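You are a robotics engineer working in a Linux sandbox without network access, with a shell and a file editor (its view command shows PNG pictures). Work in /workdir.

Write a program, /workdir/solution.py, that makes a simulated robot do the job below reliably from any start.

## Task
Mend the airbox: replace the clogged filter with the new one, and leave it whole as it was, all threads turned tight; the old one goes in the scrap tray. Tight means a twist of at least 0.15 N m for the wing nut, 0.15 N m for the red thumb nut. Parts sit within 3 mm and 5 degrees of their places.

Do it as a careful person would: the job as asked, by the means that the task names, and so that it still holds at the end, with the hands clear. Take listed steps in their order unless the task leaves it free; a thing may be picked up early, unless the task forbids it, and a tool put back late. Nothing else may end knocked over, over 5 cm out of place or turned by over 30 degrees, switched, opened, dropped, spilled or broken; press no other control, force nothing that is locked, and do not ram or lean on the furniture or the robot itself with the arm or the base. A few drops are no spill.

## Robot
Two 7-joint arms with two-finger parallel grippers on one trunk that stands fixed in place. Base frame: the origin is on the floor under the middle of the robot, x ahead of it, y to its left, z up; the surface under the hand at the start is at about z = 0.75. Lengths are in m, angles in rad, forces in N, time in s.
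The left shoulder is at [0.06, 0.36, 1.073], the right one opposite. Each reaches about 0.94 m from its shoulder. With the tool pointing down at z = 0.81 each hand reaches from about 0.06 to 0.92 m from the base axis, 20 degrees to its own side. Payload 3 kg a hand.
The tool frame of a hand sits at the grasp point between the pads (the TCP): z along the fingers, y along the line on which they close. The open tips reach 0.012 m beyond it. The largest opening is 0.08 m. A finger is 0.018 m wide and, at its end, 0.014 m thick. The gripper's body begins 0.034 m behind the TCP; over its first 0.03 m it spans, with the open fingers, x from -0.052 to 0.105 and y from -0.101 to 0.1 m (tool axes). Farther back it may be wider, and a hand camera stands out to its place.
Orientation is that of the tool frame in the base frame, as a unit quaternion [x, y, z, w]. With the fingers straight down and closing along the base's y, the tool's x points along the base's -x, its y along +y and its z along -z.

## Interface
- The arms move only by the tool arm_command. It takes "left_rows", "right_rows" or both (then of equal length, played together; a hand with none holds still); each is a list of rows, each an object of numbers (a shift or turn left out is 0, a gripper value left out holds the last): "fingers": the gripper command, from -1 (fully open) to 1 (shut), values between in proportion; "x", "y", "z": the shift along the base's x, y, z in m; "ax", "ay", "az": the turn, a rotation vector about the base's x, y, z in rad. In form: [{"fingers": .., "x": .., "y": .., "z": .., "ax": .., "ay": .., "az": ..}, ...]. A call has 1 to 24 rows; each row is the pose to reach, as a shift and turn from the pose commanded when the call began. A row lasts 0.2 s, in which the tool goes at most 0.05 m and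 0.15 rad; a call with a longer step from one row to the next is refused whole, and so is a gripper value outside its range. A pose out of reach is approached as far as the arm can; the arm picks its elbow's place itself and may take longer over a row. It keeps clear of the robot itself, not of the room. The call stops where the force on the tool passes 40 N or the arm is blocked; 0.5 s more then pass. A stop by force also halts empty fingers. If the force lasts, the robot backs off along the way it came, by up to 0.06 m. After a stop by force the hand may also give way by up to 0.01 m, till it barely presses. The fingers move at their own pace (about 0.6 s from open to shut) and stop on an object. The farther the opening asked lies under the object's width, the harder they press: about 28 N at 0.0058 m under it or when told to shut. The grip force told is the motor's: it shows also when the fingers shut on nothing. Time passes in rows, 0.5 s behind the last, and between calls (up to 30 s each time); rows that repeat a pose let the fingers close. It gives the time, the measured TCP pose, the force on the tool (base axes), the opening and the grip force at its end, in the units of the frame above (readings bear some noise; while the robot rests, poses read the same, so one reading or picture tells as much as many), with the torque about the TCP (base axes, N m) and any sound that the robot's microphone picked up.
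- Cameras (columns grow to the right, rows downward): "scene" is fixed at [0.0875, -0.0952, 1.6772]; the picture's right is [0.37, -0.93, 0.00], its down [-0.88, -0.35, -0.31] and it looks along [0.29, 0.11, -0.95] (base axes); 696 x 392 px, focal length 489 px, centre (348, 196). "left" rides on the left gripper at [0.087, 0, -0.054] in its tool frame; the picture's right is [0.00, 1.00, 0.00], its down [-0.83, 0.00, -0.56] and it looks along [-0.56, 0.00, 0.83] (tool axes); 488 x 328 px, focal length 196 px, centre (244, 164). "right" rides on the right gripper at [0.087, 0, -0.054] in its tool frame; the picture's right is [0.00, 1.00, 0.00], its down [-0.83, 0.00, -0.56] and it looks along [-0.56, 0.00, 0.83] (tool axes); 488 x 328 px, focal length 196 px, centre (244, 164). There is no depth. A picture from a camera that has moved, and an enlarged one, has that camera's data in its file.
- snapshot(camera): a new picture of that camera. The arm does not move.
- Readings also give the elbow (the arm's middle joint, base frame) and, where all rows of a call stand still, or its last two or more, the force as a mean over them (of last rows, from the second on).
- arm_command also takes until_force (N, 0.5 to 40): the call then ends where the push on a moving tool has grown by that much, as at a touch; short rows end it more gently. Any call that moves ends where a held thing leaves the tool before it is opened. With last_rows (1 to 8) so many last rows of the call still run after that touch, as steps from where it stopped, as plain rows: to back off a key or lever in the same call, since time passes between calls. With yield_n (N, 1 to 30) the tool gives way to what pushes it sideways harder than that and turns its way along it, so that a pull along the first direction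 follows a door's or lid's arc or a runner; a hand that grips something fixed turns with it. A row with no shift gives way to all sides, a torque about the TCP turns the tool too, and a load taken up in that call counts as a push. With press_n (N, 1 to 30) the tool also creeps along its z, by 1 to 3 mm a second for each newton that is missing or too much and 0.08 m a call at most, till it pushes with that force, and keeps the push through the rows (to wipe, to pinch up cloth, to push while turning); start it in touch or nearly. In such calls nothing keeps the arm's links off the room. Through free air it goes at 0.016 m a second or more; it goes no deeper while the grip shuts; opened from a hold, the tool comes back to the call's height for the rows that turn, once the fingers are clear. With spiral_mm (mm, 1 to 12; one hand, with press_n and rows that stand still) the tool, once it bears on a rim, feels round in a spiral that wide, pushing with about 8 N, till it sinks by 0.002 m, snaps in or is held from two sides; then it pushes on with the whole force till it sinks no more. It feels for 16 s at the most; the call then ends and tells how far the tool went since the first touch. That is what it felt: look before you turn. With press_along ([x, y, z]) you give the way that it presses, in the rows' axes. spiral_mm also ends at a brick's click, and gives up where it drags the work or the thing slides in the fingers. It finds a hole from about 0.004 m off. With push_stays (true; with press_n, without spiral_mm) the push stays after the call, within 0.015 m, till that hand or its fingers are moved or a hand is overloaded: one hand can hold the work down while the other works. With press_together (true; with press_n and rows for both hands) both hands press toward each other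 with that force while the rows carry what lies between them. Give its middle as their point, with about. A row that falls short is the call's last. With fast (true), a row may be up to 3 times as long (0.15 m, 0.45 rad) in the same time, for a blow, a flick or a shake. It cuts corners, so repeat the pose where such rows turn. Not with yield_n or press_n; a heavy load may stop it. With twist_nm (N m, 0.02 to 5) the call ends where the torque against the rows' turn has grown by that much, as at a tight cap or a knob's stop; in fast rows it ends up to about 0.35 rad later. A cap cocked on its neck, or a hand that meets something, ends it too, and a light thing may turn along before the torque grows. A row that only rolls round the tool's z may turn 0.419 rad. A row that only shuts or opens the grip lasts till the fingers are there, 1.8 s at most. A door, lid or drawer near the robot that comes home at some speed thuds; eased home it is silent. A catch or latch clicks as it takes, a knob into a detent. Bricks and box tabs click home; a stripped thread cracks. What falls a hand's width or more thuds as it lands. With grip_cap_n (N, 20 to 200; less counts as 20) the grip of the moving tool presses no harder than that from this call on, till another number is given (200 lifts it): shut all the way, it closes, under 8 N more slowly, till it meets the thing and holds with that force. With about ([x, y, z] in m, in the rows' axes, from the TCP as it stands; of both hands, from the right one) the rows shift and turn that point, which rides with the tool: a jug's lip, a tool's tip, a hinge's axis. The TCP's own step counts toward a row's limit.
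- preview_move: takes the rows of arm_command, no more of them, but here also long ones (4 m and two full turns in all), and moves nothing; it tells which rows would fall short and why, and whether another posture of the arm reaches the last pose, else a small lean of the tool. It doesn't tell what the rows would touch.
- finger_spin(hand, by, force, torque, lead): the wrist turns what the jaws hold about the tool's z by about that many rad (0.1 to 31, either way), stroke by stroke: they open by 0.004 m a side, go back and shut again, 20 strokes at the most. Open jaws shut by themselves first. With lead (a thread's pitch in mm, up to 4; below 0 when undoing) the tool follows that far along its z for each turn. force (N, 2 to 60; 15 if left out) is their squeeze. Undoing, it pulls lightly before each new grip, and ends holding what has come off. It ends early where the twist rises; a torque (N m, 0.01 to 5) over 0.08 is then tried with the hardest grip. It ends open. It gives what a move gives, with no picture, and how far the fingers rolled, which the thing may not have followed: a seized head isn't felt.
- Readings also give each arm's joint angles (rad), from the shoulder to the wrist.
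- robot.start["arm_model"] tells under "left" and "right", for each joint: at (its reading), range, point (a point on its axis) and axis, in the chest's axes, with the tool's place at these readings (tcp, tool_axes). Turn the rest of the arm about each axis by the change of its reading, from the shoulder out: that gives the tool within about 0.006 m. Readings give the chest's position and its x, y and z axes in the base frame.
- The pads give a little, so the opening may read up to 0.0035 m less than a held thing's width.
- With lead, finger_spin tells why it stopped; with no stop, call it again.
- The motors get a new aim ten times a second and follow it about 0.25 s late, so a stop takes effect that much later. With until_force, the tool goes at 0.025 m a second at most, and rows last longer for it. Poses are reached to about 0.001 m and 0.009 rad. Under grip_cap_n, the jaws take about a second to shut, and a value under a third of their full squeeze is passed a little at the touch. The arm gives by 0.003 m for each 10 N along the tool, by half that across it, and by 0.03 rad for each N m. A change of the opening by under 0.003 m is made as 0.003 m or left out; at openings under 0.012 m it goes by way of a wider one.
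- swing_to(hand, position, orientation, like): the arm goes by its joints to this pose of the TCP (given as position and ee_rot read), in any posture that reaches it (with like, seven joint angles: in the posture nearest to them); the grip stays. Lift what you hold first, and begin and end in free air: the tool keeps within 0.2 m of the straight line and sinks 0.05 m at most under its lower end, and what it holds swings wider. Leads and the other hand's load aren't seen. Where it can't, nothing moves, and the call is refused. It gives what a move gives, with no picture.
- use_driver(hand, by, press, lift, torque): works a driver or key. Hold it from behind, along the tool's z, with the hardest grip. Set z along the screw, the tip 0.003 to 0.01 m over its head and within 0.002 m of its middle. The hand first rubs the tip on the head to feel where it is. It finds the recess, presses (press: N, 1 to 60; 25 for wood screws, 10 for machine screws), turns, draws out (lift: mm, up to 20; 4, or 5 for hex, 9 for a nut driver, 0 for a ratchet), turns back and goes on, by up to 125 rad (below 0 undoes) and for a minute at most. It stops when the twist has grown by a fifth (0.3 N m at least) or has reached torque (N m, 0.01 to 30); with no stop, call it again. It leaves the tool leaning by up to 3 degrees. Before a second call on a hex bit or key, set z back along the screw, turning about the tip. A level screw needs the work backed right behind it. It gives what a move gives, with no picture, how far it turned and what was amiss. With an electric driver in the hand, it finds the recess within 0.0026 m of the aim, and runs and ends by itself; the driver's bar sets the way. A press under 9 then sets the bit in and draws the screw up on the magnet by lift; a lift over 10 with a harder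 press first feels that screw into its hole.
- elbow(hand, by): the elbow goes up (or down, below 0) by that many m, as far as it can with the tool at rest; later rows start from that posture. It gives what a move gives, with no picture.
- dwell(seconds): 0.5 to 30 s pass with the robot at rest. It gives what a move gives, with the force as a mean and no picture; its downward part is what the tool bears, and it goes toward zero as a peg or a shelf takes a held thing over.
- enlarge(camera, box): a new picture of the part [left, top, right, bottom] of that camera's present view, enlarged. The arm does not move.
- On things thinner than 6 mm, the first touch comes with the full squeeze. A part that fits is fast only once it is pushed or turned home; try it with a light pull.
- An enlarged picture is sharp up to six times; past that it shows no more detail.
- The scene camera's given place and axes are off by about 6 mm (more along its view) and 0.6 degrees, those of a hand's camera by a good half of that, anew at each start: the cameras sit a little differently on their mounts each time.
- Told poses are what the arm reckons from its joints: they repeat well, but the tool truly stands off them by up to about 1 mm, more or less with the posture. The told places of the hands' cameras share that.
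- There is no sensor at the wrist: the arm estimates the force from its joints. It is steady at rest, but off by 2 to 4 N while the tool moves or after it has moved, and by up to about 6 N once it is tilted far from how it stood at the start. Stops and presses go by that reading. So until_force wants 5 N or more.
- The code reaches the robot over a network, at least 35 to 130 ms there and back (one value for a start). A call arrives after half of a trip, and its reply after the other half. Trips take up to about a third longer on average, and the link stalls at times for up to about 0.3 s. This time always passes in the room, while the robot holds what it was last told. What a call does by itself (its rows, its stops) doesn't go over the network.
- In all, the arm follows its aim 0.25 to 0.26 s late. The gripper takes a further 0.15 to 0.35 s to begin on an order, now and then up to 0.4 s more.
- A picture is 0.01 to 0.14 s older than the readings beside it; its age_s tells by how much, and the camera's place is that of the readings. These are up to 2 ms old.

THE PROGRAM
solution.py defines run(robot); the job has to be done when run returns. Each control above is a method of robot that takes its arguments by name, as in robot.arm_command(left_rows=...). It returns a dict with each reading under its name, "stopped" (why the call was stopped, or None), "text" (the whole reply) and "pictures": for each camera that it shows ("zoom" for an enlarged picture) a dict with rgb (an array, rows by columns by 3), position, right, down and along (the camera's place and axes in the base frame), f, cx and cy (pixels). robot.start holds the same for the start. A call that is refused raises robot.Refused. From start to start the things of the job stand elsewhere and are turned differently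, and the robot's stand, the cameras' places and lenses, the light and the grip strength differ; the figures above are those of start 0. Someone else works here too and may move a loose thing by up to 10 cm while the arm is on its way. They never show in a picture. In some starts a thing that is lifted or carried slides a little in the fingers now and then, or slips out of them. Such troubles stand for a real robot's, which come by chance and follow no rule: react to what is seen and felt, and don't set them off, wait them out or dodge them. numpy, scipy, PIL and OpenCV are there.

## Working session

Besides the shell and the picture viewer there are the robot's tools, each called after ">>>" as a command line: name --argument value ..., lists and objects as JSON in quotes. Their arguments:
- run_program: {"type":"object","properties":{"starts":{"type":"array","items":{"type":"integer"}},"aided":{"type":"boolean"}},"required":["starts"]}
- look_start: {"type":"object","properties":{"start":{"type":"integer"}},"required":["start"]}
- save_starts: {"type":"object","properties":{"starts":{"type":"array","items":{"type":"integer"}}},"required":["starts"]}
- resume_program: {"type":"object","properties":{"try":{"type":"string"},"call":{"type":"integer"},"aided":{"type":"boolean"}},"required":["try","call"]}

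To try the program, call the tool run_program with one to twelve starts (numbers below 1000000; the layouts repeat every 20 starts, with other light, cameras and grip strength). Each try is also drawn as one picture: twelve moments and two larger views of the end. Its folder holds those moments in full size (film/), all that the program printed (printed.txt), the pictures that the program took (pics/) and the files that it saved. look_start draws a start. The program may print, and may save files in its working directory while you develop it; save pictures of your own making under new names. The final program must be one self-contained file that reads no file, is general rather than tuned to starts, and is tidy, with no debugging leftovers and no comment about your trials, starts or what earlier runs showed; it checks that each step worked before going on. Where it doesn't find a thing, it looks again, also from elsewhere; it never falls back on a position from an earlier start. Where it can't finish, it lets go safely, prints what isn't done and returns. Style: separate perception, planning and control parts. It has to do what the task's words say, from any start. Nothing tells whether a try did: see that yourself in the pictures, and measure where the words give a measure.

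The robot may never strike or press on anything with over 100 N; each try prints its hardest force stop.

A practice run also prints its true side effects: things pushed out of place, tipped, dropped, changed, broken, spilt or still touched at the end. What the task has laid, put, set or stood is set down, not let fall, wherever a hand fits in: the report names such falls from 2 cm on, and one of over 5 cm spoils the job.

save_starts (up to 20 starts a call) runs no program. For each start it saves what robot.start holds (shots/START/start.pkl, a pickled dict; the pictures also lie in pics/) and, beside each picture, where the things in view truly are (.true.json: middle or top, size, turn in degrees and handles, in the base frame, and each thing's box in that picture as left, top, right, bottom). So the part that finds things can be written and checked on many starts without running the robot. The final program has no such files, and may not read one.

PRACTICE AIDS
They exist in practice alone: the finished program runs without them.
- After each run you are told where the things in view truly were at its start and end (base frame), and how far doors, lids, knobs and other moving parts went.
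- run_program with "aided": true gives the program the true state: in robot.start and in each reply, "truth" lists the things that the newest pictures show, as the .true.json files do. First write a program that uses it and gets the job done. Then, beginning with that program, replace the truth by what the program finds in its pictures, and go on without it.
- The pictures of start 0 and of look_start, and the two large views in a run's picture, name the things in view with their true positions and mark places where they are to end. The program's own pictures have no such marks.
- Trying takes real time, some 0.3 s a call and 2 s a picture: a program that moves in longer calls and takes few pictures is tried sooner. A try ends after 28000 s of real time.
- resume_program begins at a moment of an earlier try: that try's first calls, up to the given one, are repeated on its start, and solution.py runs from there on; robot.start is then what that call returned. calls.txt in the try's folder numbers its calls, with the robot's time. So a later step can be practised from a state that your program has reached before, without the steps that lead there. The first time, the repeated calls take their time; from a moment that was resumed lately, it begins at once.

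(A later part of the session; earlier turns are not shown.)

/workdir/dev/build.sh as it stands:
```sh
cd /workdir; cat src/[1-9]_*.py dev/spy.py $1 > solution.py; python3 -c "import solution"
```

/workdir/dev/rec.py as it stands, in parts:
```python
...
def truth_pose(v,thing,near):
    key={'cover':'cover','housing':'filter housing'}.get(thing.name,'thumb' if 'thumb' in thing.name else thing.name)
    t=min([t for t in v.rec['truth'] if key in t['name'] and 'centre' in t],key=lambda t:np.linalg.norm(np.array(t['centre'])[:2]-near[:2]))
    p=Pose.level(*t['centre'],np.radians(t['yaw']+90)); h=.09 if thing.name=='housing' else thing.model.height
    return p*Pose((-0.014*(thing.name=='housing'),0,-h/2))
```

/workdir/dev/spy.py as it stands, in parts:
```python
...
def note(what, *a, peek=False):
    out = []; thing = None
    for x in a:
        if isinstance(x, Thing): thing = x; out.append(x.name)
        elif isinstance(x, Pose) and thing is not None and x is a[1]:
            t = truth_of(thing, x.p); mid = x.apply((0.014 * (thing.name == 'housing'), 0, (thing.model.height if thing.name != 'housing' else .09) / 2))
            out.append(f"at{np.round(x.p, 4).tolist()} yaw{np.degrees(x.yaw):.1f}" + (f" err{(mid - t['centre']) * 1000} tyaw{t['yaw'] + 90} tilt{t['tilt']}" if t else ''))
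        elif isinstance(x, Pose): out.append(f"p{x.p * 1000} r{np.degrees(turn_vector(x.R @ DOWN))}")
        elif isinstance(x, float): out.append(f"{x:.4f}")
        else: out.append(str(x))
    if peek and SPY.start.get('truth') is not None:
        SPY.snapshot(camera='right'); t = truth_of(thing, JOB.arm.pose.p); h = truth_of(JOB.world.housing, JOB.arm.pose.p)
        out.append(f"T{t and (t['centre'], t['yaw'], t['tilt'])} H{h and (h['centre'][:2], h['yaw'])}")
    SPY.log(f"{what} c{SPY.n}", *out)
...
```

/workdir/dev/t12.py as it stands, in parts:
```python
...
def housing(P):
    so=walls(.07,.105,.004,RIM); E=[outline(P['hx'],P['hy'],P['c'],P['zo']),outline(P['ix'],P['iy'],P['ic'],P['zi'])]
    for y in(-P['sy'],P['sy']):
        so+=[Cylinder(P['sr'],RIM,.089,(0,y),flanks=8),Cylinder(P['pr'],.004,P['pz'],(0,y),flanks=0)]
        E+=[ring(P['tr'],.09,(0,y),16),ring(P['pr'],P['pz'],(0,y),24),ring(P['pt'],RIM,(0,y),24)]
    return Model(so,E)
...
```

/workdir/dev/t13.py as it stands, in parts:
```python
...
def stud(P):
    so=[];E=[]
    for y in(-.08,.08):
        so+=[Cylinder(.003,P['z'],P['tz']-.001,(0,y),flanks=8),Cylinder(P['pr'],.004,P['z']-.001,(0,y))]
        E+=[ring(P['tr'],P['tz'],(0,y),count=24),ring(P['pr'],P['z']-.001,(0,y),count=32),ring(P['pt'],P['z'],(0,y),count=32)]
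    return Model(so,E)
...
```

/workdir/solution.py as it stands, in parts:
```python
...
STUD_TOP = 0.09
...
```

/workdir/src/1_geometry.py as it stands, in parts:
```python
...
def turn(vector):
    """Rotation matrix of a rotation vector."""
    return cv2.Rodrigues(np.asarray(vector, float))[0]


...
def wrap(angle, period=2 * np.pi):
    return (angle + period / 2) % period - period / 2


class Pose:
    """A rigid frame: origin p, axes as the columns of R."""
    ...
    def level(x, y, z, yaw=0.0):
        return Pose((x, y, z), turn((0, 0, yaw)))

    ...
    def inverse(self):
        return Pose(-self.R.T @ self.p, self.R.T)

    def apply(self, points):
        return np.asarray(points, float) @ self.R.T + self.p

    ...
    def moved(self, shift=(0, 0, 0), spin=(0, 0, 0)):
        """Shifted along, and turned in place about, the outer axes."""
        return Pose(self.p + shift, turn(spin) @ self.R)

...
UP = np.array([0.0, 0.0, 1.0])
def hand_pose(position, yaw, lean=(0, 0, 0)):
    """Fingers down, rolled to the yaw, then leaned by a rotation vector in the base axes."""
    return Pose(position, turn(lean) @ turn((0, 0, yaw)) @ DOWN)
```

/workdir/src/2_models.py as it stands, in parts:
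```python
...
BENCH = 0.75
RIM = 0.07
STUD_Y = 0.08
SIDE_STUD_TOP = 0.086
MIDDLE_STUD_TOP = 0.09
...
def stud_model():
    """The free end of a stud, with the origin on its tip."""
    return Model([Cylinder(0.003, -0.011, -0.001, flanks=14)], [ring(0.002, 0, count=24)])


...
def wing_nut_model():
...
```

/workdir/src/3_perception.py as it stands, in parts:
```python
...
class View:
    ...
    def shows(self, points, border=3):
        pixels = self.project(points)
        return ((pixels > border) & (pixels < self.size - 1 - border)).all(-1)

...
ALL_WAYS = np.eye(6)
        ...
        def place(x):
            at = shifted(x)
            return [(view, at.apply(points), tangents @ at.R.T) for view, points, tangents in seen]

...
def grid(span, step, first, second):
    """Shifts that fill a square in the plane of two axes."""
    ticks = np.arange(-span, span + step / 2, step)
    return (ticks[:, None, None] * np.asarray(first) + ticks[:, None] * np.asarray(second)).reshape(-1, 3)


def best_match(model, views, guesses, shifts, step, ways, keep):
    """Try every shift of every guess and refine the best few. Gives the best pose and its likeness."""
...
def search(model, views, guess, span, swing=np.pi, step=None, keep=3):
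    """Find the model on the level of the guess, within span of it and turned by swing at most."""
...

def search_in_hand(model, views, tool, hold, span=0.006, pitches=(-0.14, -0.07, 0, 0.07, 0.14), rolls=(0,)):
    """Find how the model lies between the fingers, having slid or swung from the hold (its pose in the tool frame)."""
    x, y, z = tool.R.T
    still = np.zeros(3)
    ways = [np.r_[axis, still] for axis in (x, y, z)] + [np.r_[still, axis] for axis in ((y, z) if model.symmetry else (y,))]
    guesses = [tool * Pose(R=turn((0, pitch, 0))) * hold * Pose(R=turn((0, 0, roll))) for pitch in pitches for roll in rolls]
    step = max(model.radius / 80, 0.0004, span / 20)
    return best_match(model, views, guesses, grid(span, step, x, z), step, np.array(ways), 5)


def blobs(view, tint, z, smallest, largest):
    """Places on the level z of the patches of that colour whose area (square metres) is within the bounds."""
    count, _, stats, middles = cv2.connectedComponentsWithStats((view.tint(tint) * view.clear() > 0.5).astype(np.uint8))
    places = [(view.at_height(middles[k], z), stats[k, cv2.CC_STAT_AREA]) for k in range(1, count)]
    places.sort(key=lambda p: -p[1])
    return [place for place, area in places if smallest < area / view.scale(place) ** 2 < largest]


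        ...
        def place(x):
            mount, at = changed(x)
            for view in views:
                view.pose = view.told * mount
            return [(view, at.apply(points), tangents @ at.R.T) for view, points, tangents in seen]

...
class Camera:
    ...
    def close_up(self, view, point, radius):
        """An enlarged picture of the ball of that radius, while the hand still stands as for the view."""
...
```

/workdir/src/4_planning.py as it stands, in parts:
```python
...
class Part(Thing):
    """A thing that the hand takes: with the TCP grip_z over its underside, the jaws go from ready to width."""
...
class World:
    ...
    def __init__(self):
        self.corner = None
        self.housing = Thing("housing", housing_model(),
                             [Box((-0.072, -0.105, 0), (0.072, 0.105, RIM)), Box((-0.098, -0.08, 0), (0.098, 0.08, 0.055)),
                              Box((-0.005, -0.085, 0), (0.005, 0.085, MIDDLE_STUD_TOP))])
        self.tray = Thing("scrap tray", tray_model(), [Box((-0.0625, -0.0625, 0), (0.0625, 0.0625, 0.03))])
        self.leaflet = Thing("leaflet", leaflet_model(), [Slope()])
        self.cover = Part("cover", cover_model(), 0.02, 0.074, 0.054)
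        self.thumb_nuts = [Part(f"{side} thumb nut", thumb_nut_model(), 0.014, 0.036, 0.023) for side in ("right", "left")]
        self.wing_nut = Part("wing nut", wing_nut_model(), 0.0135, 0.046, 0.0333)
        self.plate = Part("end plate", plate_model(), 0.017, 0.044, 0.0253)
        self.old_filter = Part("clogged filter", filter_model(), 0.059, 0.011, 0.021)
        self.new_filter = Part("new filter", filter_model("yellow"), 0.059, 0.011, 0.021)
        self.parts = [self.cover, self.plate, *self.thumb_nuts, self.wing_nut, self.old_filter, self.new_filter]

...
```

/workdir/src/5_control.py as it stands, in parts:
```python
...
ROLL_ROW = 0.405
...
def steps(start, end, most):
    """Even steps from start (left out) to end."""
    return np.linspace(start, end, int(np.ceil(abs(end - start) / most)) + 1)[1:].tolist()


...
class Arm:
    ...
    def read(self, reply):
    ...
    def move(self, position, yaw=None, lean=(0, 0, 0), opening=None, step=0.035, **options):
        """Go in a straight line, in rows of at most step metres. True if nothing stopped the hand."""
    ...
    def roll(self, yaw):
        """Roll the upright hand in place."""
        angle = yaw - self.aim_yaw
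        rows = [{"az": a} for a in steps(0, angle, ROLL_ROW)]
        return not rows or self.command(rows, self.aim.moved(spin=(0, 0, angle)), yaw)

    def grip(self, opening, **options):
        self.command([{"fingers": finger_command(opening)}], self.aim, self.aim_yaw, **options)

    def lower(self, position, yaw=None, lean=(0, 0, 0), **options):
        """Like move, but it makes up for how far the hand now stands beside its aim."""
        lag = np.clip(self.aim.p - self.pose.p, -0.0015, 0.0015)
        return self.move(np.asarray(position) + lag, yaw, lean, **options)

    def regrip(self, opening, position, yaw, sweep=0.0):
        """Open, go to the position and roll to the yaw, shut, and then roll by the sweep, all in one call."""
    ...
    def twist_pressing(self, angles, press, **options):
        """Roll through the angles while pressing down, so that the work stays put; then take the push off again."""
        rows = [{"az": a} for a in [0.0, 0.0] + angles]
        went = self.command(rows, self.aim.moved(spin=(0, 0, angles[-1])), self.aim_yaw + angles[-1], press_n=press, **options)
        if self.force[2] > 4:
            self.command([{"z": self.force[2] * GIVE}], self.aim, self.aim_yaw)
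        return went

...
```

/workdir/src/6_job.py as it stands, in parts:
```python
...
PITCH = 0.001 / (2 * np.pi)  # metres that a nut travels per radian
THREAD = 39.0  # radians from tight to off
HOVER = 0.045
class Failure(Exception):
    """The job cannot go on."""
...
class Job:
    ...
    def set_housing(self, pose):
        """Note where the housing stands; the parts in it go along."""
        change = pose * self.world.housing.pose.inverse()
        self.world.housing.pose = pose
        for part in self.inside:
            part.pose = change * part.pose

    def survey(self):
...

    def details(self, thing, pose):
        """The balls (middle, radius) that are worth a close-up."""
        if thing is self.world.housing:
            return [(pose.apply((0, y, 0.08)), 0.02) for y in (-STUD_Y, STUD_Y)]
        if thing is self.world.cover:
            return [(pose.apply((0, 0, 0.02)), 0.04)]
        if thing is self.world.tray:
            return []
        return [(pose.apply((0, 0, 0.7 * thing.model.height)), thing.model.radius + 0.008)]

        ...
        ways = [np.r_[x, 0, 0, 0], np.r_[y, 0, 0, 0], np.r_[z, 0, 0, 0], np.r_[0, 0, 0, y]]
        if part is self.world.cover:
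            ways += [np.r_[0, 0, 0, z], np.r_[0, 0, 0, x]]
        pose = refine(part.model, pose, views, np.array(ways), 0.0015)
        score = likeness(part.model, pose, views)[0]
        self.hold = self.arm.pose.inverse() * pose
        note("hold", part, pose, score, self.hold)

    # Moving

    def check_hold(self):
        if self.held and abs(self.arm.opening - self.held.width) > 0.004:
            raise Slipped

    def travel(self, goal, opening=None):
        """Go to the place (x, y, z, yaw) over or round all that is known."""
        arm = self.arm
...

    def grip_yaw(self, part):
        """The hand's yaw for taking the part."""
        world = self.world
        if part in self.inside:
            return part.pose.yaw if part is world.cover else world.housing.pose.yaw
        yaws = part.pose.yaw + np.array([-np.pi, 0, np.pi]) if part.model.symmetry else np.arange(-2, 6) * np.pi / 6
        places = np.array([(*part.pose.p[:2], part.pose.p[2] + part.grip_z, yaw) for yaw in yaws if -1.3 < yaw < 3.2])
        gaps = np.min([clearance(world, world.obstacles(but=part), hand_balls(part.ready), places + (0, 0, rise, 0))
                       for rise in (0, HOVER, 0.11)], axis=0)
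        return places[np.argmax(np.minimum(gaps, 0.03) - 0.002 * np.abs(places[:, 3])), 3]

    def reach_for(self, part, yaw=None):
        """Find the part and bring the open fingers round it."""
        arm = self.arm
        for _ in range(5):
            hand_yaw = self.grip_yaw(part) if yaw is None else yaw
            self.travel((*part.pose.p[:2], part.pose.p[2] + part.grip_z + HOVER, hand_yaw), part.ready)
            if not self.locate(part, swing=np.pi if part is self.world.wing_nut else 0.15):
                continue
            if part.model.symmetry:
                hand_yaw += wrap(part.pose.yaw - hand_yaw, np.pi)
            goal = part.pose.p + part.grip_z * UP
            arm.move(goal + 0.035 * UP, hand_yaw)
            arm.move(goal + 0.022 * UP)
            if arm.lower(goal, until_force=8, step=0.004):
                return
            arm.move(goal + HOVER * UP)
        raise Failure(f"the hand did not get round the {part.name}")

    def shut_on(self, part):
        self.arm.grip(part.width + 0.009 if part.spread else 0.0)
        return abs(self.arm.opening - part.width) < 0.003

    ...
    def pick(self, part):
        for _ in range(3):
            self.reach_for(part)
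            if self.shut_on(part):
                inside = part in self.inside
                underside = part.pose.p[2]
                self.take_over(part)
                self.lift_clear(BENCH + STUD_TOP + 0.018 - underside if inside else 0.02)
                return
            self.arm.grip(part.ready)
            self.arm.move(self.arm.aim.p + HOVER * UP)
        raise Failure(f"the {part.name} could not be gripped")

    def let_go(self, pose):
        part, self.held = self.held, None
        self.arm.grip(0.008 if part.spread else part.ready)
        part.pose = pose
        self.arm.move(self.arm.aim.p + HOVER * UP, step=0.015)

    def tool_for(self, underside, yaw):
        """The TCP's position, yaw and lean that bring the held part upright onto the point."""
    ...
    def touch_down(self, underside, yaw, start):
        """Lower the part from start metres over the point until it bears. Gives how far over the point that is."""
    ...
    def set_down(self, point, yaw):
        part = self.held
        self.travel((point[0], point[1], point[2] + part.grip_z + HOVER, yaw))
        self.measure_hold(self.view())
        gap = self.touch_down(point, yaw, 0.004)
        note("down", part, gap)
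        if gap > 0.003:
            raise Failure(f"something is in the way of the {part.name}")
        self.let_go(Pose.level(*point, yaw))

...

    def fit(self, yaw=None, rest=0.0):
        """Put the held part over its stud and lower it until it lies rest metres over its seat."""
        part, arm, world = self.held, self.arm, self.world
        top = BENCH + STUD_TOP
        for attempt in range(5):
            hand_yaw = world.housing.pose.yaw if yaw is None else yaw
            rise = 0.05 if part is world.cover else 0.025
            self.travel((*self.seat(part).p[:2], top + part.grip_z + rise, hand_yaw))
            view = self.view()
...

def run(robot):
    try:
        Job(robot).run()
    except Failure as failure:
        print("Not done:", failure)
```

```bash
cd /workdir && grep -E '^  c(27[4-9]|28[0-6]) ' runs/013_start2/log.txt | cut -c1-200; echo; grep -E '^  c(3[4-9]|4[0-2]) ' runs/013_start2/log.txt | cut -c1-200; echo;  grep -E '^  c(11[4-9]|12[0-2]) ' runs/013_start4/log.txt | cut -c1-200; ls runs/013_start2; tail -12 runs/013_start2/printed.txt | cut -c1-600
```

```text
  c274 t546 n11  p[0.4544, -0.099, 0.8419] y2.21 F[-1.0, -1.6, 2.9] Mz0.18 w0.0331 g40.9  
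  c275 t551 n24 {'press_n': 20, 'twist_nm': 0.3} p[0.4554, -0.1007, 0.841] y-0.94 F[-0.4, -3.4, 17.4] Mz-0.03 w0.0331 g41.5  
  c276 t552 n1  p[0.4553, -0.1006, 0.841] y-0.94 F[3.2, -2.3, 3.8] Mz-0.02 w0.0331 g40.8  
  c278 t556 n11  p[0.4528, -0.0989, 0.8385] y2.21 F[0.5, -1.2, -0.1] Mz0.06 w0.0331 g41.3  
  c279 t560 n24 {'press_n': 20, 'twist_nm': 0.3} p[0.4551, -0.0989, 0.8378] y0.78 F[0.1, -1.1, -0.2] Mz0.05 w0.0331 g41.3 stopped in row 13 (right hand): the torque gr 
  c281 t564 n22 {'press_n': 22, 'twist_nm': 0.3} p[0.4564, -0.099, 0.8377] y0.62 F[-2.0, -1.6, 2.8] Mz-0.08 w0.0331 g41.2 stopped in row 11 (right hand): the torque gr 
  c283 t566 n22 {'press_n': 22, 'twist_nm': 0.3} p[0.4566, -0.0991, 0.8377] y0.61 F[0.6, 0.2, 0.3] Mz0.07 w0.0331 g41.0 stopped in row 5 (right hand): the torque gre 
  c285 t567 n1  p[0.4566, -0.0991, 0.8377] y0.61 F[0.0, -0.8, 0.3] Mz0.07 w0.0462 g0.0  
  c286 t568 n4  p[0.4564, -0.0987, 0.8825] y0.61 F[-0.8, -0.6, 0.6] Mz-0.15 w0.0462 g0.1  

  c34 t37 n1  p[0.4642, -0.1836, 0.873] y0.12 F[0.1, -0.1, 0.7] Mz-0.05 w0.0358 g0.1  
  c35 t38 n1  p[0.4643, -0.1834, 0.8604] y0.12 F[1.1, -1.0, 1.0] Mz0.13 w0.0358 g0.0  
  c36 t40 n6 {'until_force': 8} p[0.4645, -0.1835, 0.8375] y0.12 F[0.5, -0.6, 0.0] Mz0.23 w0.0358 g0.0  
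  c37 t41 n1  p[0.4646, -0.1835, 0.8374] y0.12 F[0.5, -0.3, 0.4] Mz0.15 w0.0231 g41.1  
  c38 t45 n15 {'press_n': 20} p[0.4646, -0.1835, 0.8375] y-3.01 F[-5.7, -4.6, 19.9] Mz0.01 w0.0231 g40.8  
  c39 t46 n1  p[0.4646, -0.1835, 0.8375] y-3.02 F[0.0, -0.7, 0.5] Mz-0.01 w0.0231 g40.8  
  c40 t52 n23  p[0.4644, -0.1834, 0.8395] y-3.01 F[-2.8, 0.3, 0.5] Mz0.04 w0.0229 g41.0  
  c41 t59 n23  p[0.4643, -0.1831, 0.8402] y-3.01 F[-2.5, -0.9, 2.5] Mz-0.05 w0.0228 g40.6  
  c42 t65 n23  p[0.4648, -0.1829, 0.841] y-3.00 F[-2.4, -2.3, 2.3] Mz0.04 w0.0226 g41.0  

  c114 t255 n1  p[0.5166, 0.0036, 0.8758] y-0.18 F[-0.3, 2.0, -0.1] Mz-0.02 w0.0461 g0.1  
  c115 t256 n1  p[0.5169, 0.0045, 0.8627] y-0.19 F[-1.7, 2.0, 1.5] Mz-0.01 w0.0461 g0.0  
  c116 t258 n6 {'until_force': 8} p[0.5174, 0.0032, 0.8401] y-0.18 F[0.4, 1.5, 3.3] Mz-0.05 w0.0461 g0.2  
  c117 t259 n1  p[0.5175, 0.0033, 0.8403] y-0.18 F[1.7, 2.6, 3.1] Mz-0.11 w0.0333 g32.3  
  c118 t263 n15 {'press_n': 20} p[0.5172, 0.003, 0.8275] y-3.14 F[-6.6, -4.5, 18.0] Mz-0.3 w0.0237 g32.2  
  c119 t264 n1  p[0.5173, 0.003, 0.8276] y-3.13 F[-4.2, -1.5, 6.2] Mz-0.18 w0.0237 g31.9  
  c120 t270 n19  p[0.5167, 0.0057, 0.8407] y-3.12 F[-1.5, 1.5, 5.5] Mz-0.2 w0.0115 g32.1  
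  c121 t276 n19  p[0.517, 0.0037, 0.8412] y-3.13 F[-2.2, -1.3, 5.0] Mz0.16 w0.0115 g32.0  
  c122 t283 n19  p[0.5174, 0.0034, 0.8401] y-3.13 F[-1.1, -1.0, 1.8] Mz0.02 w0.0115 g32.1  
calls.txt
film
film.png
log.txt
pics
printed.txt
solution.py
views.pkl
Not done: the right thumb nut does not go onto its stud
cpu 16
```

```bash
cd /workdir && python3 - <<'E'
s=open('src/3_perception.py').read()
a=s.index('def search_in_hand('); b=s.index('def blobs(')
s=s[:a]+'''def search_in_hand(model, views, tool, hold, rolls, span=0.006):
    """Find how the model lies between the fingers, having slid or swung from the hold (its pose in the tool frame)."""
    x, y, z = tool.R.T
    still = np.zeros(3)
    ways = [np.r_[axis, still] for axis in (x, y, z)] + [np.r_[still, z]] * bool(model.symmetry)
    step = max(model.radius / 80, 0.0004, span / 20)

    def match(pitches, ways):
        guesses = [tool * Pose(R=turn((0, pitch, 0))) * hold * Pose(R=turn((0, 0, roll))) for pitch in pitches for roll in rolls]
        return best_match(model, views, guesses, grid(span, step, x, z), step, np.array(ways), 5)

    slid, swung = match([0], ways), match(np.linspace(-0.21, 0.21, 7), ways + [np.r_[still, y]])
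    return swung if swung[1] > slid[1] + 0.04 else slid


def search_on_stud(model, views, seat, swing):
    """Find a nut anywhere on the length of its stud."""
    shifts = np.vstack([grid(0.003, 0.0006, (1, 0, 0), (0, 1, 0)) + (0, 0, z) for z in np.arange(-0.001, 0.009, 0.001)])
    angles = np.linspace(-swing, swing, 2 * int(swing / 0.07) + 1) if model.symmetry else [0]
    ways = ALL_WAYS[[0, 1, 2, 5] if model.symmetry else [0, 1, 2]]
    return best_match(model, views, [seat.moved(spin=(0, 0, a)) for a in angles], shifts, 0.0006, ways, 5)


'''+s[b:]
open('src/3_perception.py','w').write(s)

s=open('src/4_planning.py').read()
s=s.replace('Part("wing nut", wing_nut_model(), 0.0135, 0.046, 0.0333)','Part("wing nut", wing_nut_model(), 0.0135, 0.046, 0.0118)')
open('src/4_planning.py','w').write(s)

s=open('src/6_job.py').read()
a=s.index('    def details(self'); b=s.index('    # Moving')
s=s[:a]+'''    def close_ups(self, view, thing, pose):
        """The view, with enlarged pictures of what tells most about the thing's place."""
        world = self.world
        if thing is world.housing:
            balls = [(pose.apply((0, y, 0.076)), 0.02) for y in (-STUD_Y, STUD_Y)]
        elif thing is world.cover:
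            balls = [(pose.apply((0, 0, 0.02)), 0.04)]
        else:
            balls = [(pose.apply((0, 0, 0.7 * thing.model.height)), thing.model.radius + 0.008)] * (thing is not world.tray)
        return [view] + [self.camera.close_up(view, *ball) for ball in balls if view.shows(ball[0])]

    def sight(self, thing, view=None, span=0.012, swing=0.15):
        """Look for the thing near where it is thought to be. Gives its pose, or None."""
        view = view or self.view()
        pose, score = search(thing.model, [view], thing.pose, span, swing)
        if score > 0.2:
            views = self.close_ups(view, thing, pose)
            pose, score = search(thing.model, views, pose, 0.004, 0.003 / thing.model.radius, 0.0005)
        note("sight", thing, pose, score)
        return pose if score > 0.35 else None

    def locate(self, thing, view=None, swing=0.15):
        """Update the thing's pose. True if it was where it was thought to be."""
        pose = self.sight(thing, view, swing=swing)
        near = pose is not None
        if not near:
            self.arm.move(self.arm.aim.p + (0, 0, 0.09))
            pose = self.sight(thing, span=0.13, swing=np.pi)
            if pose is None:
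                raise Failure(f"the {thing.name} was not found")
        if thing is self.world.housing:
            self.set_housing(pose)
        elif thing is self.world.cover and thing in self.inside:
            self.set_housing(pose.moved((0, 0, -RIM)))
        else:
            thing.pose = pose
        return near

    def measure_hold(self, view):
        """Find how the part lies in the fingers."""
        part, tool = self.held, self.arm.pose
        rolls = np.linspace(-0.5, 0.5, 7) if part is self.world.wing_nut else [0]
        pose, score = search_in_hand(part.model, self.close_ups(view, part, tool * self.hold), tool, self.hold, rolls)
        self.hold = tool.inverse() * pose
        note("hold", part, pose, score, self.hold)

    def rise_of(self, nut):
        """How far the nut stands over its seat, seen from over it."""
        view, seat = self.view(), Pose((*nut.pose.p[:2], self.seat(nut).p[2]), nut.pose.R)
        pose, score = search_on_stud(nut.model, self.close_ups(view, nut, seat), seat, np.pi / 2)
        note("rise", nut, pose, score, pose.p[2] - seat.p[2])
        if score < 0.35:
            raise Failure(f"the {nut.name} is not on its stud")
        nut.pose = pose
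        return pose.p[2] - seat.p[2]

'''+s[b:]

a=s.index('    def grip_yaw(self'); b=s.index('        yaws = part.pose.yaw')
s=s[:a]+'''    def grip_yaw(self, part):
        """The hand's yaw for taking the part."""
        world = self.world
        if part in self.inside:
            return 0.5 + wrap(part.pose.yaw - 0.5, np.pi) if part.model.symmetry else world.housing.pose.yaw
'''+s[b:]
s=s.replace('''            hand_yaw = self.grip_yaw(part) if yaw is None else yaw
            self.travel((*part.pose.p[:2], part.pose.p[2] + part.grip_z + HOVER, hand_yaw), part.ready)
            if not self.locate(part, swing=np.pi if part is self.world.wing_nut else 0.15):
                continue
            if part.model.symmetry:
                hand_yaw += wrap(part.pose.yaw - hand_yaw, np.pi)
''','''            hand_yaw = self.grip_yaw(part)
            self.travel((*part.pose.p[:2], part.pose.p[2] + part.grip_z + HOVER, hand_yaw), part.ready)
            if not self.locate(part, swing=np.pi if part is self.world.wing_nut else 0.15):
                continue
            if part.model.symmetry:
                hand_yaw += wrap(part.pose.yaw - hand_yaw, np.pi)
''').replace('def reach_for(self, part, yaw=None)','def reach_for(self, part)')
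s=s.replace('BENCH + STUD_TOP + 0.018','BENCH + MIDDLE_STUD_TOP + 0.012')
s=s.replace("self.let_go(Pose.level(*point, yaw))","self.let_go(Pose.level(*point, (self.arm.pose * self.hold).yaw))")

a=s.index('    def fit(self'); b=s.index('def run(robot)')
s=s[:a]+'''    def stud_tip(self, part):
        """The tip of the stud that the part goes onto; for the cover, the point between two of them."""
        side = part is self.world.cover or part in self.world.thumb_nuts
        return np.r_[self.seat(part).p[:2], BENCH + (SIDE_STUD_TOP if side else MIDDLE_STUD_TOP)]

    def aim_at_stud(self):
        """Bring the held part over its stud, and measure both. Gives the stud's tip."""
        part, world = self.held, self.world
        for _ in range(5):
            box = world.housing.pose
            over = self.stud_tip(part) + (box.R @ (0.08, 0, 0.05) if part is world.cover else 0.025 * UP)
            self.travel((*over + part.grip_z * UP, box.yaw))
            view = self.view()
            if self.locate(world.cover if world.cover in self.inside else world.housing, view):
                break
        self.measure_hold(view)
        tip = self.stud_tip(part)
        if part in (world.wing_nut, *world.thumb_nuts):
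            found, score = search(stud_model(), [self.camera.close_up(view, tip, 0.01)], Pose(tip), 0.003, step=0.0003)
            note("stud", (found.p - tip) * 1000, score)
            tip = found.p
        return tip

    def fit(self, rest=0.0):
        """Put the held part over its stud and lower it until it lies rest metres over its seat."""
        part, arm, world = self.held, self.arm, self.world
        for attempt in range(5):
            tip = self.aim_at_stud()
            yaw = world.housing.pose.yaw
            if part is world.cover:
                yaw -= (hand_pose((0, 0, 0), 0) * self.hold).yaw
            point = np.r_[tip[:2], self.seat(part).p[2] + rest]
            position, yaw, lean = self.tool_for(tip, yaw)
            arm.move(position + 0.018 * UP, yaw, lean)
            arm.move(position + 0.009 * UP, yaw, lean)
            arm.lower(position + 0.003 * UP, yaw, lean)
            note("over", (arm.pose.p - position) * 1000)
            if arm.lower(position - 0.004 * UP, yaw, lean, until_force=6, step=0.0015):
                gap = self.touch_down(point, yaw, min(0.004, tip[2] - 0.004 - point[2]))
            else:
                gap = arm.pose.p[2] - position[2] + tip[2] - point[2]
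            note("fit", part, gap, (arm.pose.p - position)[:2] * 1000)
            if gap < 0.002:
                return Pose.level(*point, (arm.pose * self.hold).yaw)
            arm.move(position + 0.015 * UP, yaw, lean, step=0.01)
        raise Failure(f"the {part.name} does not go onto its stud")

    def install(self, rest=0.0):
        part = self.held
        self.let_go(self.fit(rest))
        self.inside.append(part)

    def carry(self, part, deliver):
        try:
            self.pick(part)
            deliver()
        except Slipped:
            self.held = None
            self.arm.move(self.arm.aim.p + 0.1 * UP)
            self.view()
            note("SLIPPED", part, peek=True)
            raise Failure(f"the {part.name} slipped")

    # Threads

    def strokes_for(self, nut):
        """The least and the greatest yaw of a stroke."""
        sweep = np.pi if nut is self.world.wing_nut else 4.0
        return self.arm.middle_yaw - sweep / 2, self.arm.middle_yaw + sweep / 2

    def leave(self, nut):
        self.arm.grip(nut.ready)
        self.arm.move(self.arm.aim.p + HOVER * UP, step=0.015)

    def unscrew(self, nut):
        arm = self.arm
        self.reach_for(nut)
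        low, high = self.strokes_for(nut)
        seated = nut.pose.p + nut.grip_z * UP
        if not self.shut_on(nut):
            raise Failure(f"the {nut.name} could not be gripped")
        turned = high - arm.aim_yaw
        arm.twist_pressing(steps(0, 0.6, 0.1) + steps(0.6, turned, ROLL_ROW), 20)
        while turned < THREAD + 3:
            if not arm.regrip(nut.ready, seated + min(turned + 2, THREAD) * PITCH * UP, low, high - low):
                raise Failure("stroke stopped")
            turned += high - low
        self.leave(nut)
        arm.roll(self.world.housing.pose.yaw)
        if self.rise_of(nut) < 0.004:
            raise Failure(f"the {nut.name} does not come loose")

    def screw_down(self, nut):
        arm = self.arm
        self.reach_for(nut)
        low, high = self.strokes_for(nut)
        sweep = high - low
        loose = nut.pose.p + nut.grip_z * UP
        start = high - (high - arm.aim_yaw) % np.pi if nut.model.symmetry else high
        arm.regrip(nut.ready, loose, start)
        arm.twist_pressing(steps(0, low - start, 0.2), 6)
        turned = start - arm.yaw
        while turned < THREAD - 4 - sweep:
            if not arm.regrip(nut.ready, loose - (turned + 2) * PITCH * UP, high, -sweep):
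                raise Failure("stroke stopped")
            turned += sweep
        note("turned", nut, turned, peek=True)
        for _ in range(6):
            arm.regrip(nut.ready, loose - min(turned, THREAD) * PITCH * UP, arm.aim_yaw + np.pi)
            start = arm.yaw
            free = arm.twist_pressing(steps(0, -np.pi, 0.145), 20, twist_nm=0.3)
            turned += start - arm.yaw
            note("turned", nut, turned, peek=True)
            if not free:
                break
        for _ in range(3):
            start = arm.yaw
            arm.twist_pressing(steps(0, -0.44, 0.02), 22, twist_nm=0.4)
            note("last", nut, start - arm.yaw, peek=True)
        self.leave(nut)
        arm.roll(self.world.housing.pose.yaw)
        self.rise_of(nut)

    def run(self):
        world = self.world
        self.survey()
        for nut in world.thumb_nuts:
            self.unscrew(nut)
            self.carry(nut, self.park)
        self.carry(world.cover, self.park)
        self.inside = [world.wing_nut, world.plate, world.old_filter]
        for part in self.inside:
            part.pose = self.seat(part)
        world.wing_nut.pose = world.wing_nut.pose.moved(spin=(0, 0, np.pi / 2))
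        self.unscrew(world.wing_nut)
        self.carry(world.wing_nut, self.park)
        self.carry(world.plate, self.park)
        self.carry(world.old_filter, self.scrap)
        self.carry(world.new_filter, self.install)
        self.carry(world.plate, self.install)
        self.carry(world.wing_nut, lambda: self.install(THREAD * PITCH))
        self.screw_down(world.wing_nut)
        self.carry(world.cover, self.install)
        for nut in world.thumb_nuts:
            self.carry(nut, lambda: self.install(THREAD * PITCH))
            self.screw_down(nut)
        self.travel((*world.housing.pose.p[:2], 1.0, 0.0))
        self.view()


'''+s[b:]
open('src/6_job.py','w').write(s)
s=open('dev/spy.py').read()
s=s.replace("t['yaw'] + 90}","t['yaw'] + 90 * (thing.name != 'wing nut')}")
open('dev/spy.py','w').write(s)
s=open('dev/rec.py').read()
s=s.replace("np.radians(t['yaw']+90)","np.radians(t['yaw']+90*(thing.name!='wing nut'))")
open('dev/rec.py','w').write(s)
E
sh dev/build.sh; grep -n "STUD_TOP" src/*.py | cut -c1-140
```

```text
src/2_models.py:140:SIDE_STUD_TOP = 0.086
src/2_models.py:141:MIDDLE_STUD_TOP = 0.09
src/2_models.py:159:        solids += [Cylinder(0.003, 0.068, SIDE_STUD_TOP - 0.001, centre, flanks=12), Cylinder(0.0075, 0.004, 0.067, cent
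src/2_models.py:160:        edges += [ring(0.002, SIDE_STUD_TOP, centre, 16), ring(0.0065, 0.068, centre, 20), ring(0.0075, 0.067, centre, 2
src/4_planning.py:58:                              Box((-0.005, -0.085, 0), (0.005, 0.085, MIDDLE_STUD_TOP))])
src/6_job.py:210:                self.lift_clear(BENCH + MIDDLE_STUD_TOP + 0.012 - underside if inside else 0.02)
src/6_job.py:265:        return np.r_[self.seat(part).p[:2], BENCH + (SIDE_STUD_TOP if side else MIDDLE_STUD_TOP)]
```

>>> run_program --starts '[1,2,3,4,5,6,7,8,9,10,11,12]' --aided true

```text
start 1: the program ran to its end; ended at 927 s after 491 calls; force stops 0; side effects: none; picture: runs/014_start1/film.png
truly, at the start (base frame, m): air filter housing middle [0.394, -0.065, 0.795], turned -104.0 degrees; new filter middle [0.385, -0.295, 0.779], turned -45.0 degrees; housing cover middle [0.38, -0.062, 0.836], turned -104.0 degrees; red thumb nut middle [0.4, 0.016, 0.833], turned -104.0 degrees; red thumb nut middle [0.361, -0.14, 0.833], turned -104.0 degrees; scrap tray top [0.413, 0.193, 0.754], turned -81.0 degrees; airbox leaflet middle [0.656, 0.054, 0.883], turned -86.0 degrees; scrap tray middle [0.413, 0.193, 0.765], turned -81.0 degrees
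truly, at the end (base frame, m): air filter housing middle [0.402, -0.074, 0.795], turned -108.0 degrees; new filter middle [0.388, -0.069, 0.783], turned -54.0 degrees; housing cover middle [0.388, -0.069, 0.836], turned -109.0 degrees; red thumb nut middle [0.414, 0.006, 0.833], turned 146.0 degrees; red thumb nut middle [0.363, -0.145, 0.833], turned -153.0 degrees; clogged filter middle [0.416, 0.193, 0.783], turned -41.0 degrees; scrap tray top [0.413, 0.193, 0.754], turned -81.0 degrees; airbox leaflet middle [0.656, 0.054, 0.883], turned -86.0 degrees; scrap tray middle [0.413, 0.193, 0.765], turned -81.0 degrees
cpu 30

start 2: the program ran to its end; ended at 900 s after 488 calls; force stops 1, the hardest at 40 N; side effects: none; picture: runs/014_start2/film.png
truly, at the start (base frame, m): air filter housing middle [0.469, -0.102, 0.795], turned -83.0 degrees; new filter middle [0.507, -0.424, 0.779], turned -100.0 degrees; housing cover middle [0.455, -0.103, 0.836], turned -83.0 degrees; red thumb nut middle [0.445, -0.024, 0.833], turned -83.0 degrees; red thumb nut middle [0.464, -0.183, 0.833], turned -83.0 degrees; scrap tray top [0.423, 0.146, 0.754], turned -64.0 degrees; scrap tray middle [0.423, 0.146, 0.765], turned -64.0 degrees; airbox leaflet middle [0.746, -0.085, 0.883], turned -83.0 degrees
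truly, at the end (base frame, m): air filter housing middle [0.475, -0.097, 0.795], turned -80.0 degrees; housing cover middle [0.461, -0.098, 0.836], turned -80.0 degrees; red thumb nut middle [0.447, -0.02, 0.833], turned 25.0 degrees; red thumb nut middle [0.476, -0.178, 0.833], turned -120.0 degrees; clogged filter middle [0.423, 0.146, 0.783], turned -88.0 degrees; scrap tray top [0.423, 0.146, 0.754], turned -64.0 degrees; airbox leaflet middle [0.746, -0.085, 0.883], turned -83.0 degrees; scrap tray middle [0.423, 0.146, 0.765], turned -64.0 degrees
cpu 32

start 3: the program ran to its end; ended at 346 s after 160 calls; force stops 0; side effects: none; picture: runs/014_start3/film.png
truly, at the start (base frame, m): air filter housing middle [0.369, 0.045, 0.795], turned -92.0 degrees; new filter middle [0.424, -0.173, 0.779], turned 11.0 degrees; housing cover middle [0.355, 0.046, 0.836], turned -92.0 degrees; red thumb nut middle [0.358, 0.126, 0.833], turned -92.0 degrees; red thumb nut middle [0.352, -0.034, 0.833], turned -92.0 degrees; scrap tray top [0.381, 0.297, 0.754], turned -100.0 degrees; airbox leaflet middle [0.6, 0.126, 0.883], turned -83.0 degrees; scrap tray middle [0.381, 0.297, 0.765], turned -100.0 degrees
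truly, at the end (base frame, m): air filter housing middle [0.371, 0.046, 0.795], turned -81.0 degrees; new filter middle [0.424, -0.173, 0.779], turned 11.0 degrees; filter end plate middle [0.357, 0.044, 0.819], turned -81.0 degrees; housing cover middle [0.36, -0.309, 0.766], turned -45.0 degrees; wing nut middle [0.357, 0.044, 0.841], turned -172.0 degrees; red thumb nut middle [0.299, -0.176, 0.759], turned -112.0 degrees; red thumb nut middle [0.493, -0.261, 0.759], turned 17.0 degrees; clogged filter middle [0.357, 0.044, 0.783], turned -81.0 degrees; scrap tray top [0.381, 0.297, 0.754], turned -100.0 degrees; airbox leaflet middle [0.6, 0.126, 0.883], turned -83.0 degrees; scrap tray middle [0.381, 0.297, 0.765], turned -100.0 degrees
Not done: the wing nut does not come loose
cpu 11

start 4: the program ran to its end; ended at 252 s after 126 calls; force stops 0; side effects: none; picture: runs/014_start4/film.png
truly, at the start (base frame, m): air filter housing middle [0.531, 0.0, 0.795], turned -102.0 degrees; new filter middle [0.561, -0.269, 0.779], turned 127.0 degrees; housing cover middle [0.517, 0.003, 0.836], turned -102.0 degrees; red thumb nut middle [0.534, 0.081, 0.833], turned -102.0 degrees; red thumb nut middle [0.5, -0.075, 0.833], turned -102.0 degrees; scrap tray top [0.535, 0.227, 0.754], turned -123.0 degrees; scrap tray middle [0.535, 0.227, 0.765], turned -123.0 degrees; airbox leaflet middle [0.816, -0.068, 0.883], turned -85.0 degrees
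truly, at the end (base frame, m): air filter housing middle [0.531, 0.001, 0.795], turned -101.0 degrees; new filter middle [0.561, -0.269, 0.779], turned 127.0 degrees; housing cover middle [0.517, 0.004, 0.836], turned -101.0 degrees; red thumb nut middle [0.45, 0.277, 0.759], turned -125.0 degrees; red thumb nut middle [0.487, -0.179, 0.759], turned -16.0 degrees; scrap tray top [0.535, 0.227, 0.754], turned -123.0 degrees; scrap tray middle [0.535, 0.227, 0.765], turned -123.0 degrees; airbox leaflet middle [0.816, -0.068, 0.883], turned -85.0 degrees
Not done: the cover slipped
cpu 9

start 5: the program ran to its end; ended at 358 s after 163 calls; force stops 0; side effects: none; picture: runs/014_start5/film.png
truly, at the start (base frame, m): air filter housing middle [0.486, -0.03, 0.795], turned -93.0 degrees; new filter middle [0.572, -0.237, 0.779], turned -133.0 degrees; housing cover middle [0.472, -0.03, 0.836], turned -93.0 degrees; red thumb nut middle [0.476, 0.05, 0.833], turned -93.0 degrees; red thumb nut middle [0.468, -0.11, 0.833], turned -93.0 degrees; scrap tray top [0.502, 0.164, 0.754], turned -84.0 degrees; airbox leaflet middle [0.701, 0.099, 0.883], turned -93.0 degrees; scrap tray middle [0.502, 0.164, 0.765], turned -84.0 degrees
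truly, at the end (base frame, m): air filter housing middle [0.482, -0.022, 0.795], turned -71.0 degrees; new filter middle [0.572, -0.237, 0.779], turned -133.0 degrees; filter end plate middle [0.469, -0.027, 0.819], turned -71.0 degrees; housing cover middle [0.462, -0.399, 0.766], turned -90.0 degrees; wing nut middle [0.468, -0.027, 0.841], turned 170.0 degrees; red thumb nut middle [0.556, -0.4, 0.759], turned -95.0 degrees; red thumb nut middle [0.474, 0.261, 0.759], turned -19.0 degrees; clogged filter middle [0.468, -0.027, 0.783], turned -71.0 degrees; scrap tray top [0.502, 0.164, 0.754], turned -84.0 degrees; scrap tray middle [0.502, 0.164, 0.765], turned -84.0 degrees; airbox leaflet middle [0.701, 0.099, 0.883], turned -93.0 degrees
Not done: the wing nut does not come loose
cpu 11

start 6: the program ran to its end; ended at 361 s after 160 calls; force stops 1, the hardest at 40 N; side effects: none; picture: runs/014_start6/film.png
truly, at the start (base frame, m): air filter housing middle [0.358, -0.081, 0.795], turned -100.0 degrees; new filter middle [0.355, -0.277, 0.779], turned -106.0 degrees; housing cover middle [0.344, -0.078, 0.836], turned -100.0 degrees; red thumb nut middle [0.359, 0.0, 0.833], turned -100.0 degrees; red thumb nut middle [0.33, -0.157, 0.833], turned -100.0 degrees; scrap tray top [0.391, 0.166, 0.754], turned -86.0 degrees; airbox leaflet middle [0.608, -0.136, 0.883], turned -93.0 degrees; scrap tray middle [0.391, 0.166, 0.765], turned -86.0 degrees
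truly, at the end (base frame, m): air filter housing middle [0.288, -0.13, 0.795], turned -178.0 degrees; new filter middle [0.355, -0.277, 0.779], turned -106.0 degrees; filter end plate middle [0.287, -0.116, 0.819], turned -177.0 degrees; housing cover middle [0.372, -0.449, 0.766], turned -90.0 degrees; wing nut middle [0.288, -0.116, 0.836], turned 56.0 degrees; red thumb nut middle [0.467, -0.354, 0.759], turned -75.0 degrees; red thumb nut middle [0.491, 0.187, 0.759], turned -112.0 degrees; clogged filter middle [0.287, -0.116, 0.783], turned -177.0 degrees; scrap tray top [0.391, 0.166, 0.754], turned -86.0 degrees; airbox leaflet middle [0.608, -0.136, 0.883], turned -93.0 degrees; scrap tray middle [0.391, 0.166, 0.765], turned -86.0 degrees
Not done: the wing nut is not on its stud
cpu 11

start 7: the program ran to its end; ended at 277 s after 143 calls; force stops 1, the hardest at 40 N; side effects: none; picture: runs/014_start7/film.png
truly, at the start (base frame, m): air filter housing middle [0.445, -0.007, 0.795], turned -70.0 degrees; new filter middle [0.383, -0.252, 0.779], turned 170.0 degrees; housing cover middle [0.431, -0.012, 0.836], turned -70.0 degrees; red thumb nut middle [0.405, 0.064, 0.833], turned -70.0 degrees; red thumb nut middle [0.458, -0.087, 0.833], turned -70.0 degrees; scrap tray top [0.474, 0.258, 0.754], turned -92.0 degrees; scrap tray middle [0.474, 0.258, 0.765], turned -92.0 degrees; airbox leaflet middle [0.689, 0.117, 0.883], turned -92.0 degrees
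truly, at the end (base frame, m): air filter housing middle [0.445, -0.007, 0.795], turned -70.0 degrees; new filter middle [0.383, -0.252, 0.779], turned 170.0 degrees; filter end plate middle [0.431, -0.012, 0.819], turned 153.0 degrees; housing cover middle [0.554, -0.241, 0.766], turned -120.0 degrees; wing nut middle [0.431, -0.011, 0.836], turned 152.0 degrees; red thumb nut middle [0.35, 0.155, 0.759], turned -173.0 degrees; red thumb nut middle [0.373, 0.3, 0.759], turned -136.0 degrees; clogged filter middle [0.431, -0.012, 0.783], turned -36.0 degrees; scrap tray top [0.474, 0.258, 0.754], turned -92.0 degrees; airbox leaflet middle [0.689, 0.117, 0.883], turned -92.0 degrees; scrap tray middle [0.474, 0.258, 0.765], turned -92.0 degrees
Not done: stroke stopped
cpu 10

start 8: the program ran to its end; ended at 925 s after 523 calls; force stops 3, the hardest at 40 N; side effects: none; picture: runs/014_start8/film.png
truly, at the start (base frame, m): air filter housing middle [0.501, -0.119, 0.795], turned -100.0 degrees; new filter middle [0.567, -0.348, 0.779], turned -44.0 degrees; housing cover middle [0.487, -0.117, 0.836], turned -100.0 degrees; red thumb nut middle [0.501, -0.038, 0.833], turned -100.0 degrees; red thumb nut middle [0.474, -0.195, 0.833], turned -100.0 degrees; scrap tray top [0.48, 0.136, 0.754], turned -76.0 degrees; scrap tray middle [0.48, 0.136, 0.765], turned -76.0 degrees; airbox leaflet middle [0.78, -0.191, 0.883], turned -87.0 degrees
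truly, at the end (base frame, m): air filter housing middle [0.5, -0.117, 0.795], turned -95.0 degrees; new filter middle [0.486, -0.116, 0.783], turned -21.0 degrees; housing cover middle [0.486, -0.116, 0.836], turned -95.0 degrees; red thumb nut middle [0.493, -0.036, 0.833], turned -14.0 degrees; red thumb nut middle [0.478, -0.196, 0.833], turned 88.0 degrees; clogged filter middle [0.482, 0.136, 0.783], turned -88.0 degrees; scrap tray top [0.48, 0.136, 0.754], turned -76.0 degrees; airbox leaflet middle [0.78, -0.191, 0.883], turned -87.0 degrees; scrap tray middle [0.48, 0.136, 0.765], turned -76.0 degrees
cpu 40

start 9: the program ran to its end; ended at 558 s after 349 calls; force stops 0; side effects: ab wing is still touched; picture: runs/014_start9/film.png
truly, at the start (base frame, m): air filter housing middle [0.394, -0.027, 0.795], turned -104.0 degrees; new filter middle [0.366, -0.311, 0.779], turned 11.0 degrees; housing cover middle [0.38, -0.024, 0.836], turned -104.0 degrees; red thumb nut middle [0.399, 0.054, 0.833], turned -104.0 degrees; red thumb nut middle [0.361, -0.101, 0.833], turned -104.0 degrees; scrap tray top [0.364, 0.261, 0.754], turned -86.0 degrees; airbox leaflet middle [0.667, -0.066, 0.883], turned -102.0 degrees; scrap tray middle [0.364, 0.261, 0.765], turned -86.0 degrees
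truly, at the end (base frame, m): air filter housing middle [0.398, -0.029, 0.795], turned -103.0 degrees; new filter middle [0.385, -0.026, 0.783], turned -2.0 degrees; filter end plate middle [0.385, -0.026, 0.819], turned -103.0 degrees; housing cover middle [0.527, 0.182, 0.766], turned -120.0 degrees; wing nut middle [0.381, -0.025, 0.864], turned 165.0 degrees; red thumb nut middle [0.287, 0.135, 0.759], turned 169.0 degrees; red thumb nut middle [0.455, 0.267, 0.759], turned -99.0 degrees; clogged filter middle [0.367, 0.261, 0.783], turned -90.0 degrees; airbox leaflet middle [0.667, -0.066, 0.883], turned -102.0 degrees; scrap tray middle [0.364, 0.261, 0.765], turned -86.0 degrees
Not done: the wing nut does not go onto its stud
cpu 31

start 10: the program ran to its end; ended at 575 s after 345 calls; force stops 0; side effects: ab wing is still touched; picture: runs/014_start10/film.png
truly, at the start (base frame, m): air filter housing middle [0.374, -0.011, 0.795], turned -98.0 degrees; new filter middle [0.393, -0.203, 0.779], turned 155.0 degrees; housing cover middle [0.36, -0.009, 0.836], turned -98.0 degrees; red thumb nut middle [0.371, 0.071, 0.833], turned -98.0 degrees; red thumb nut middle [0.35, -0.088, 0.833], turned -98.0 degrees; scrap tray top [0.43, 0.308, 0.754], turned -99.0 degrees; airbox leaflet middle [0.616, -0.027, 0.883], turned -91.0 degrees; scrap tray middle [0.43, 0.308, 0.765], turned -99.0 degrees
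truly, at the end (base frame, m): air filter housing middle [0.377, -0.008, 0.795], turned -95.0 degrees; new filter middle [0.364, -0.007, 0.783], turned 59.0 degrees; filter end plate middle [0.363, -0.007, 0.819], turned -164.0 degrees; housing cover middle [0.372, -0.341, 0.766], turned -16.0 degrees; wing nut middle [0.365, -0.007, 0.862], turned 177.0 degrees; red thumb nut middle [0.442, 0.187, 0.759], turned -54.0 degrees; clogged filter middle [0.429, 0.307, 0.783], turned -89.0 degrees; scrap tray top [0.43, 0.308, 0.754], turned -99.0 degrees; airbox leaflet middle [0.622, -0.035, 0.883], turned -92.0 degrees; scrap tray middle [0.43, 0.308, 0.765], turned -99.0 degrees
Not done: the wing nut does not go onto its stud
cpu 31

start 11: the program ran to its end; ended at 595 s after 354 calls; force stops 1, the hardest at 40 N; side effects: ab wing is still touched; picture: runs/014_start11/film.png
truly, at the start (base frame, m): air filter housing middle [0.482, 0.051, 0.795], turned -90.0 degrees; new filter middle [0.549, -0.203, 0.779], turned -144.0 degrees; housing cover middle [0.468, 0.051, 0.836], turned -90.0 degrees; red thumb nut middle [0.467, 0.131, 0.833], turned -90.0 degrees; red thumb nut middle [0.468, -0.029, 0.833], turned -90.0 degrees; scrap tray top [0.447, 0.279, 0.754], turned -106.0 degrees; scrap tray middle [0.447, 0.279, 0.765], turned -106.0 degrees; airbox leaflet middle [0.775, 0.01, 0.883], turned -102.0 degrees
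truly, at the end (base frame, m): air filter housing middle [0.471, 0.06, 0.795], turned -51.0 degrees; new filter middle [0.46, 0.052, 0.783], turned -105.0 degrees; filter end plate middle [0.46, 0.051, 0.819], turned -14.0 degrees; housing cover middle [0.413, -0.192, 0.766], turned -90.0 degrees; wing nut middle [0.456, 0.049, 0.866], turned -138.0 degrees; red thumb nut middle [0.509, -0.347, 0.759], turned -70.0 degrees; red thumb nut middle [0.389, -0.432, 0.759], turned -53.0 degrees; clogged filter middle [0.451, 0.282, 0.783], turned -53.0 degrees; scrap tray top [0.448, 0.279, 0.754], turned -106.0 degrees; scrap tray middle [0.448, 0.279, 0.765], turned -106.0 degrees; airbox leaflet middle [0.775, 0.01, 0.883], turned -102.0 degrees
Not done: the wing nut does not go onto its stud
cpu 34

start 12: the program ran to its end; ended at 633 s after 340 calls; force stops 1, the hardest at 40 N; side effects: none; picture: runs/014_start12/film.png
truly, at the start (base frame, m): air filter housing middle [0.5, -0.082, 0.795], turned -125.0 degrees; new filter middle [0.504, -0.382, 0.779], turned 117.0 degrees; housing cover middle [0.488, -0.074, 0.836], turned -125.0 degrees; red thumb nut middle [0.533, -0.008, 0.833], turned -125.0 degrees; red thumb nut middle [0.443, -0.14, 0.833], turned -125.0 degrees; scrap tray top [0.497, 0.166, 0.754], turned -121.0 degrees; airbox leaflet middle [0.769, 0.023, 0.883], turned -90.0 degrees; scrap tray middle [0.497, 0.166, 0.765], turned -121.0 degrees
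truly, at the end (base frame, m): air filter housing middle [0.509, -0.079, 0.795], turned -136.0 degrees; new filter middle [0.5, -0.069, 0.783], turned 70.0 degrees; filter end plate middle [0.5, -0.069, 0.819], turned 155.0 degrees; housing cover middle [0.654, -0.292, 0.766], turned -30.0 degrees; wing nut middle [0.495, -0.138, 0.759], turned 112.0 degrees; red thumb nut middle [0.592, 0.152, 0.759], turned -95.0 degrees; clogged filter middle [0.496, 0.166, 0.783], turned -101.0 degrees; scrap tray top [0.497, 0.166, 0.754], turned -121.0 degrees; scrap tray middle [0.497, 0.166, 0.765], turned -121.0 degrees; airbox leaflet middle [0.769, 0.023, 0.883], turned -90.0 degrees
Not done: the wing nut is not on its stud
cpu 25
```

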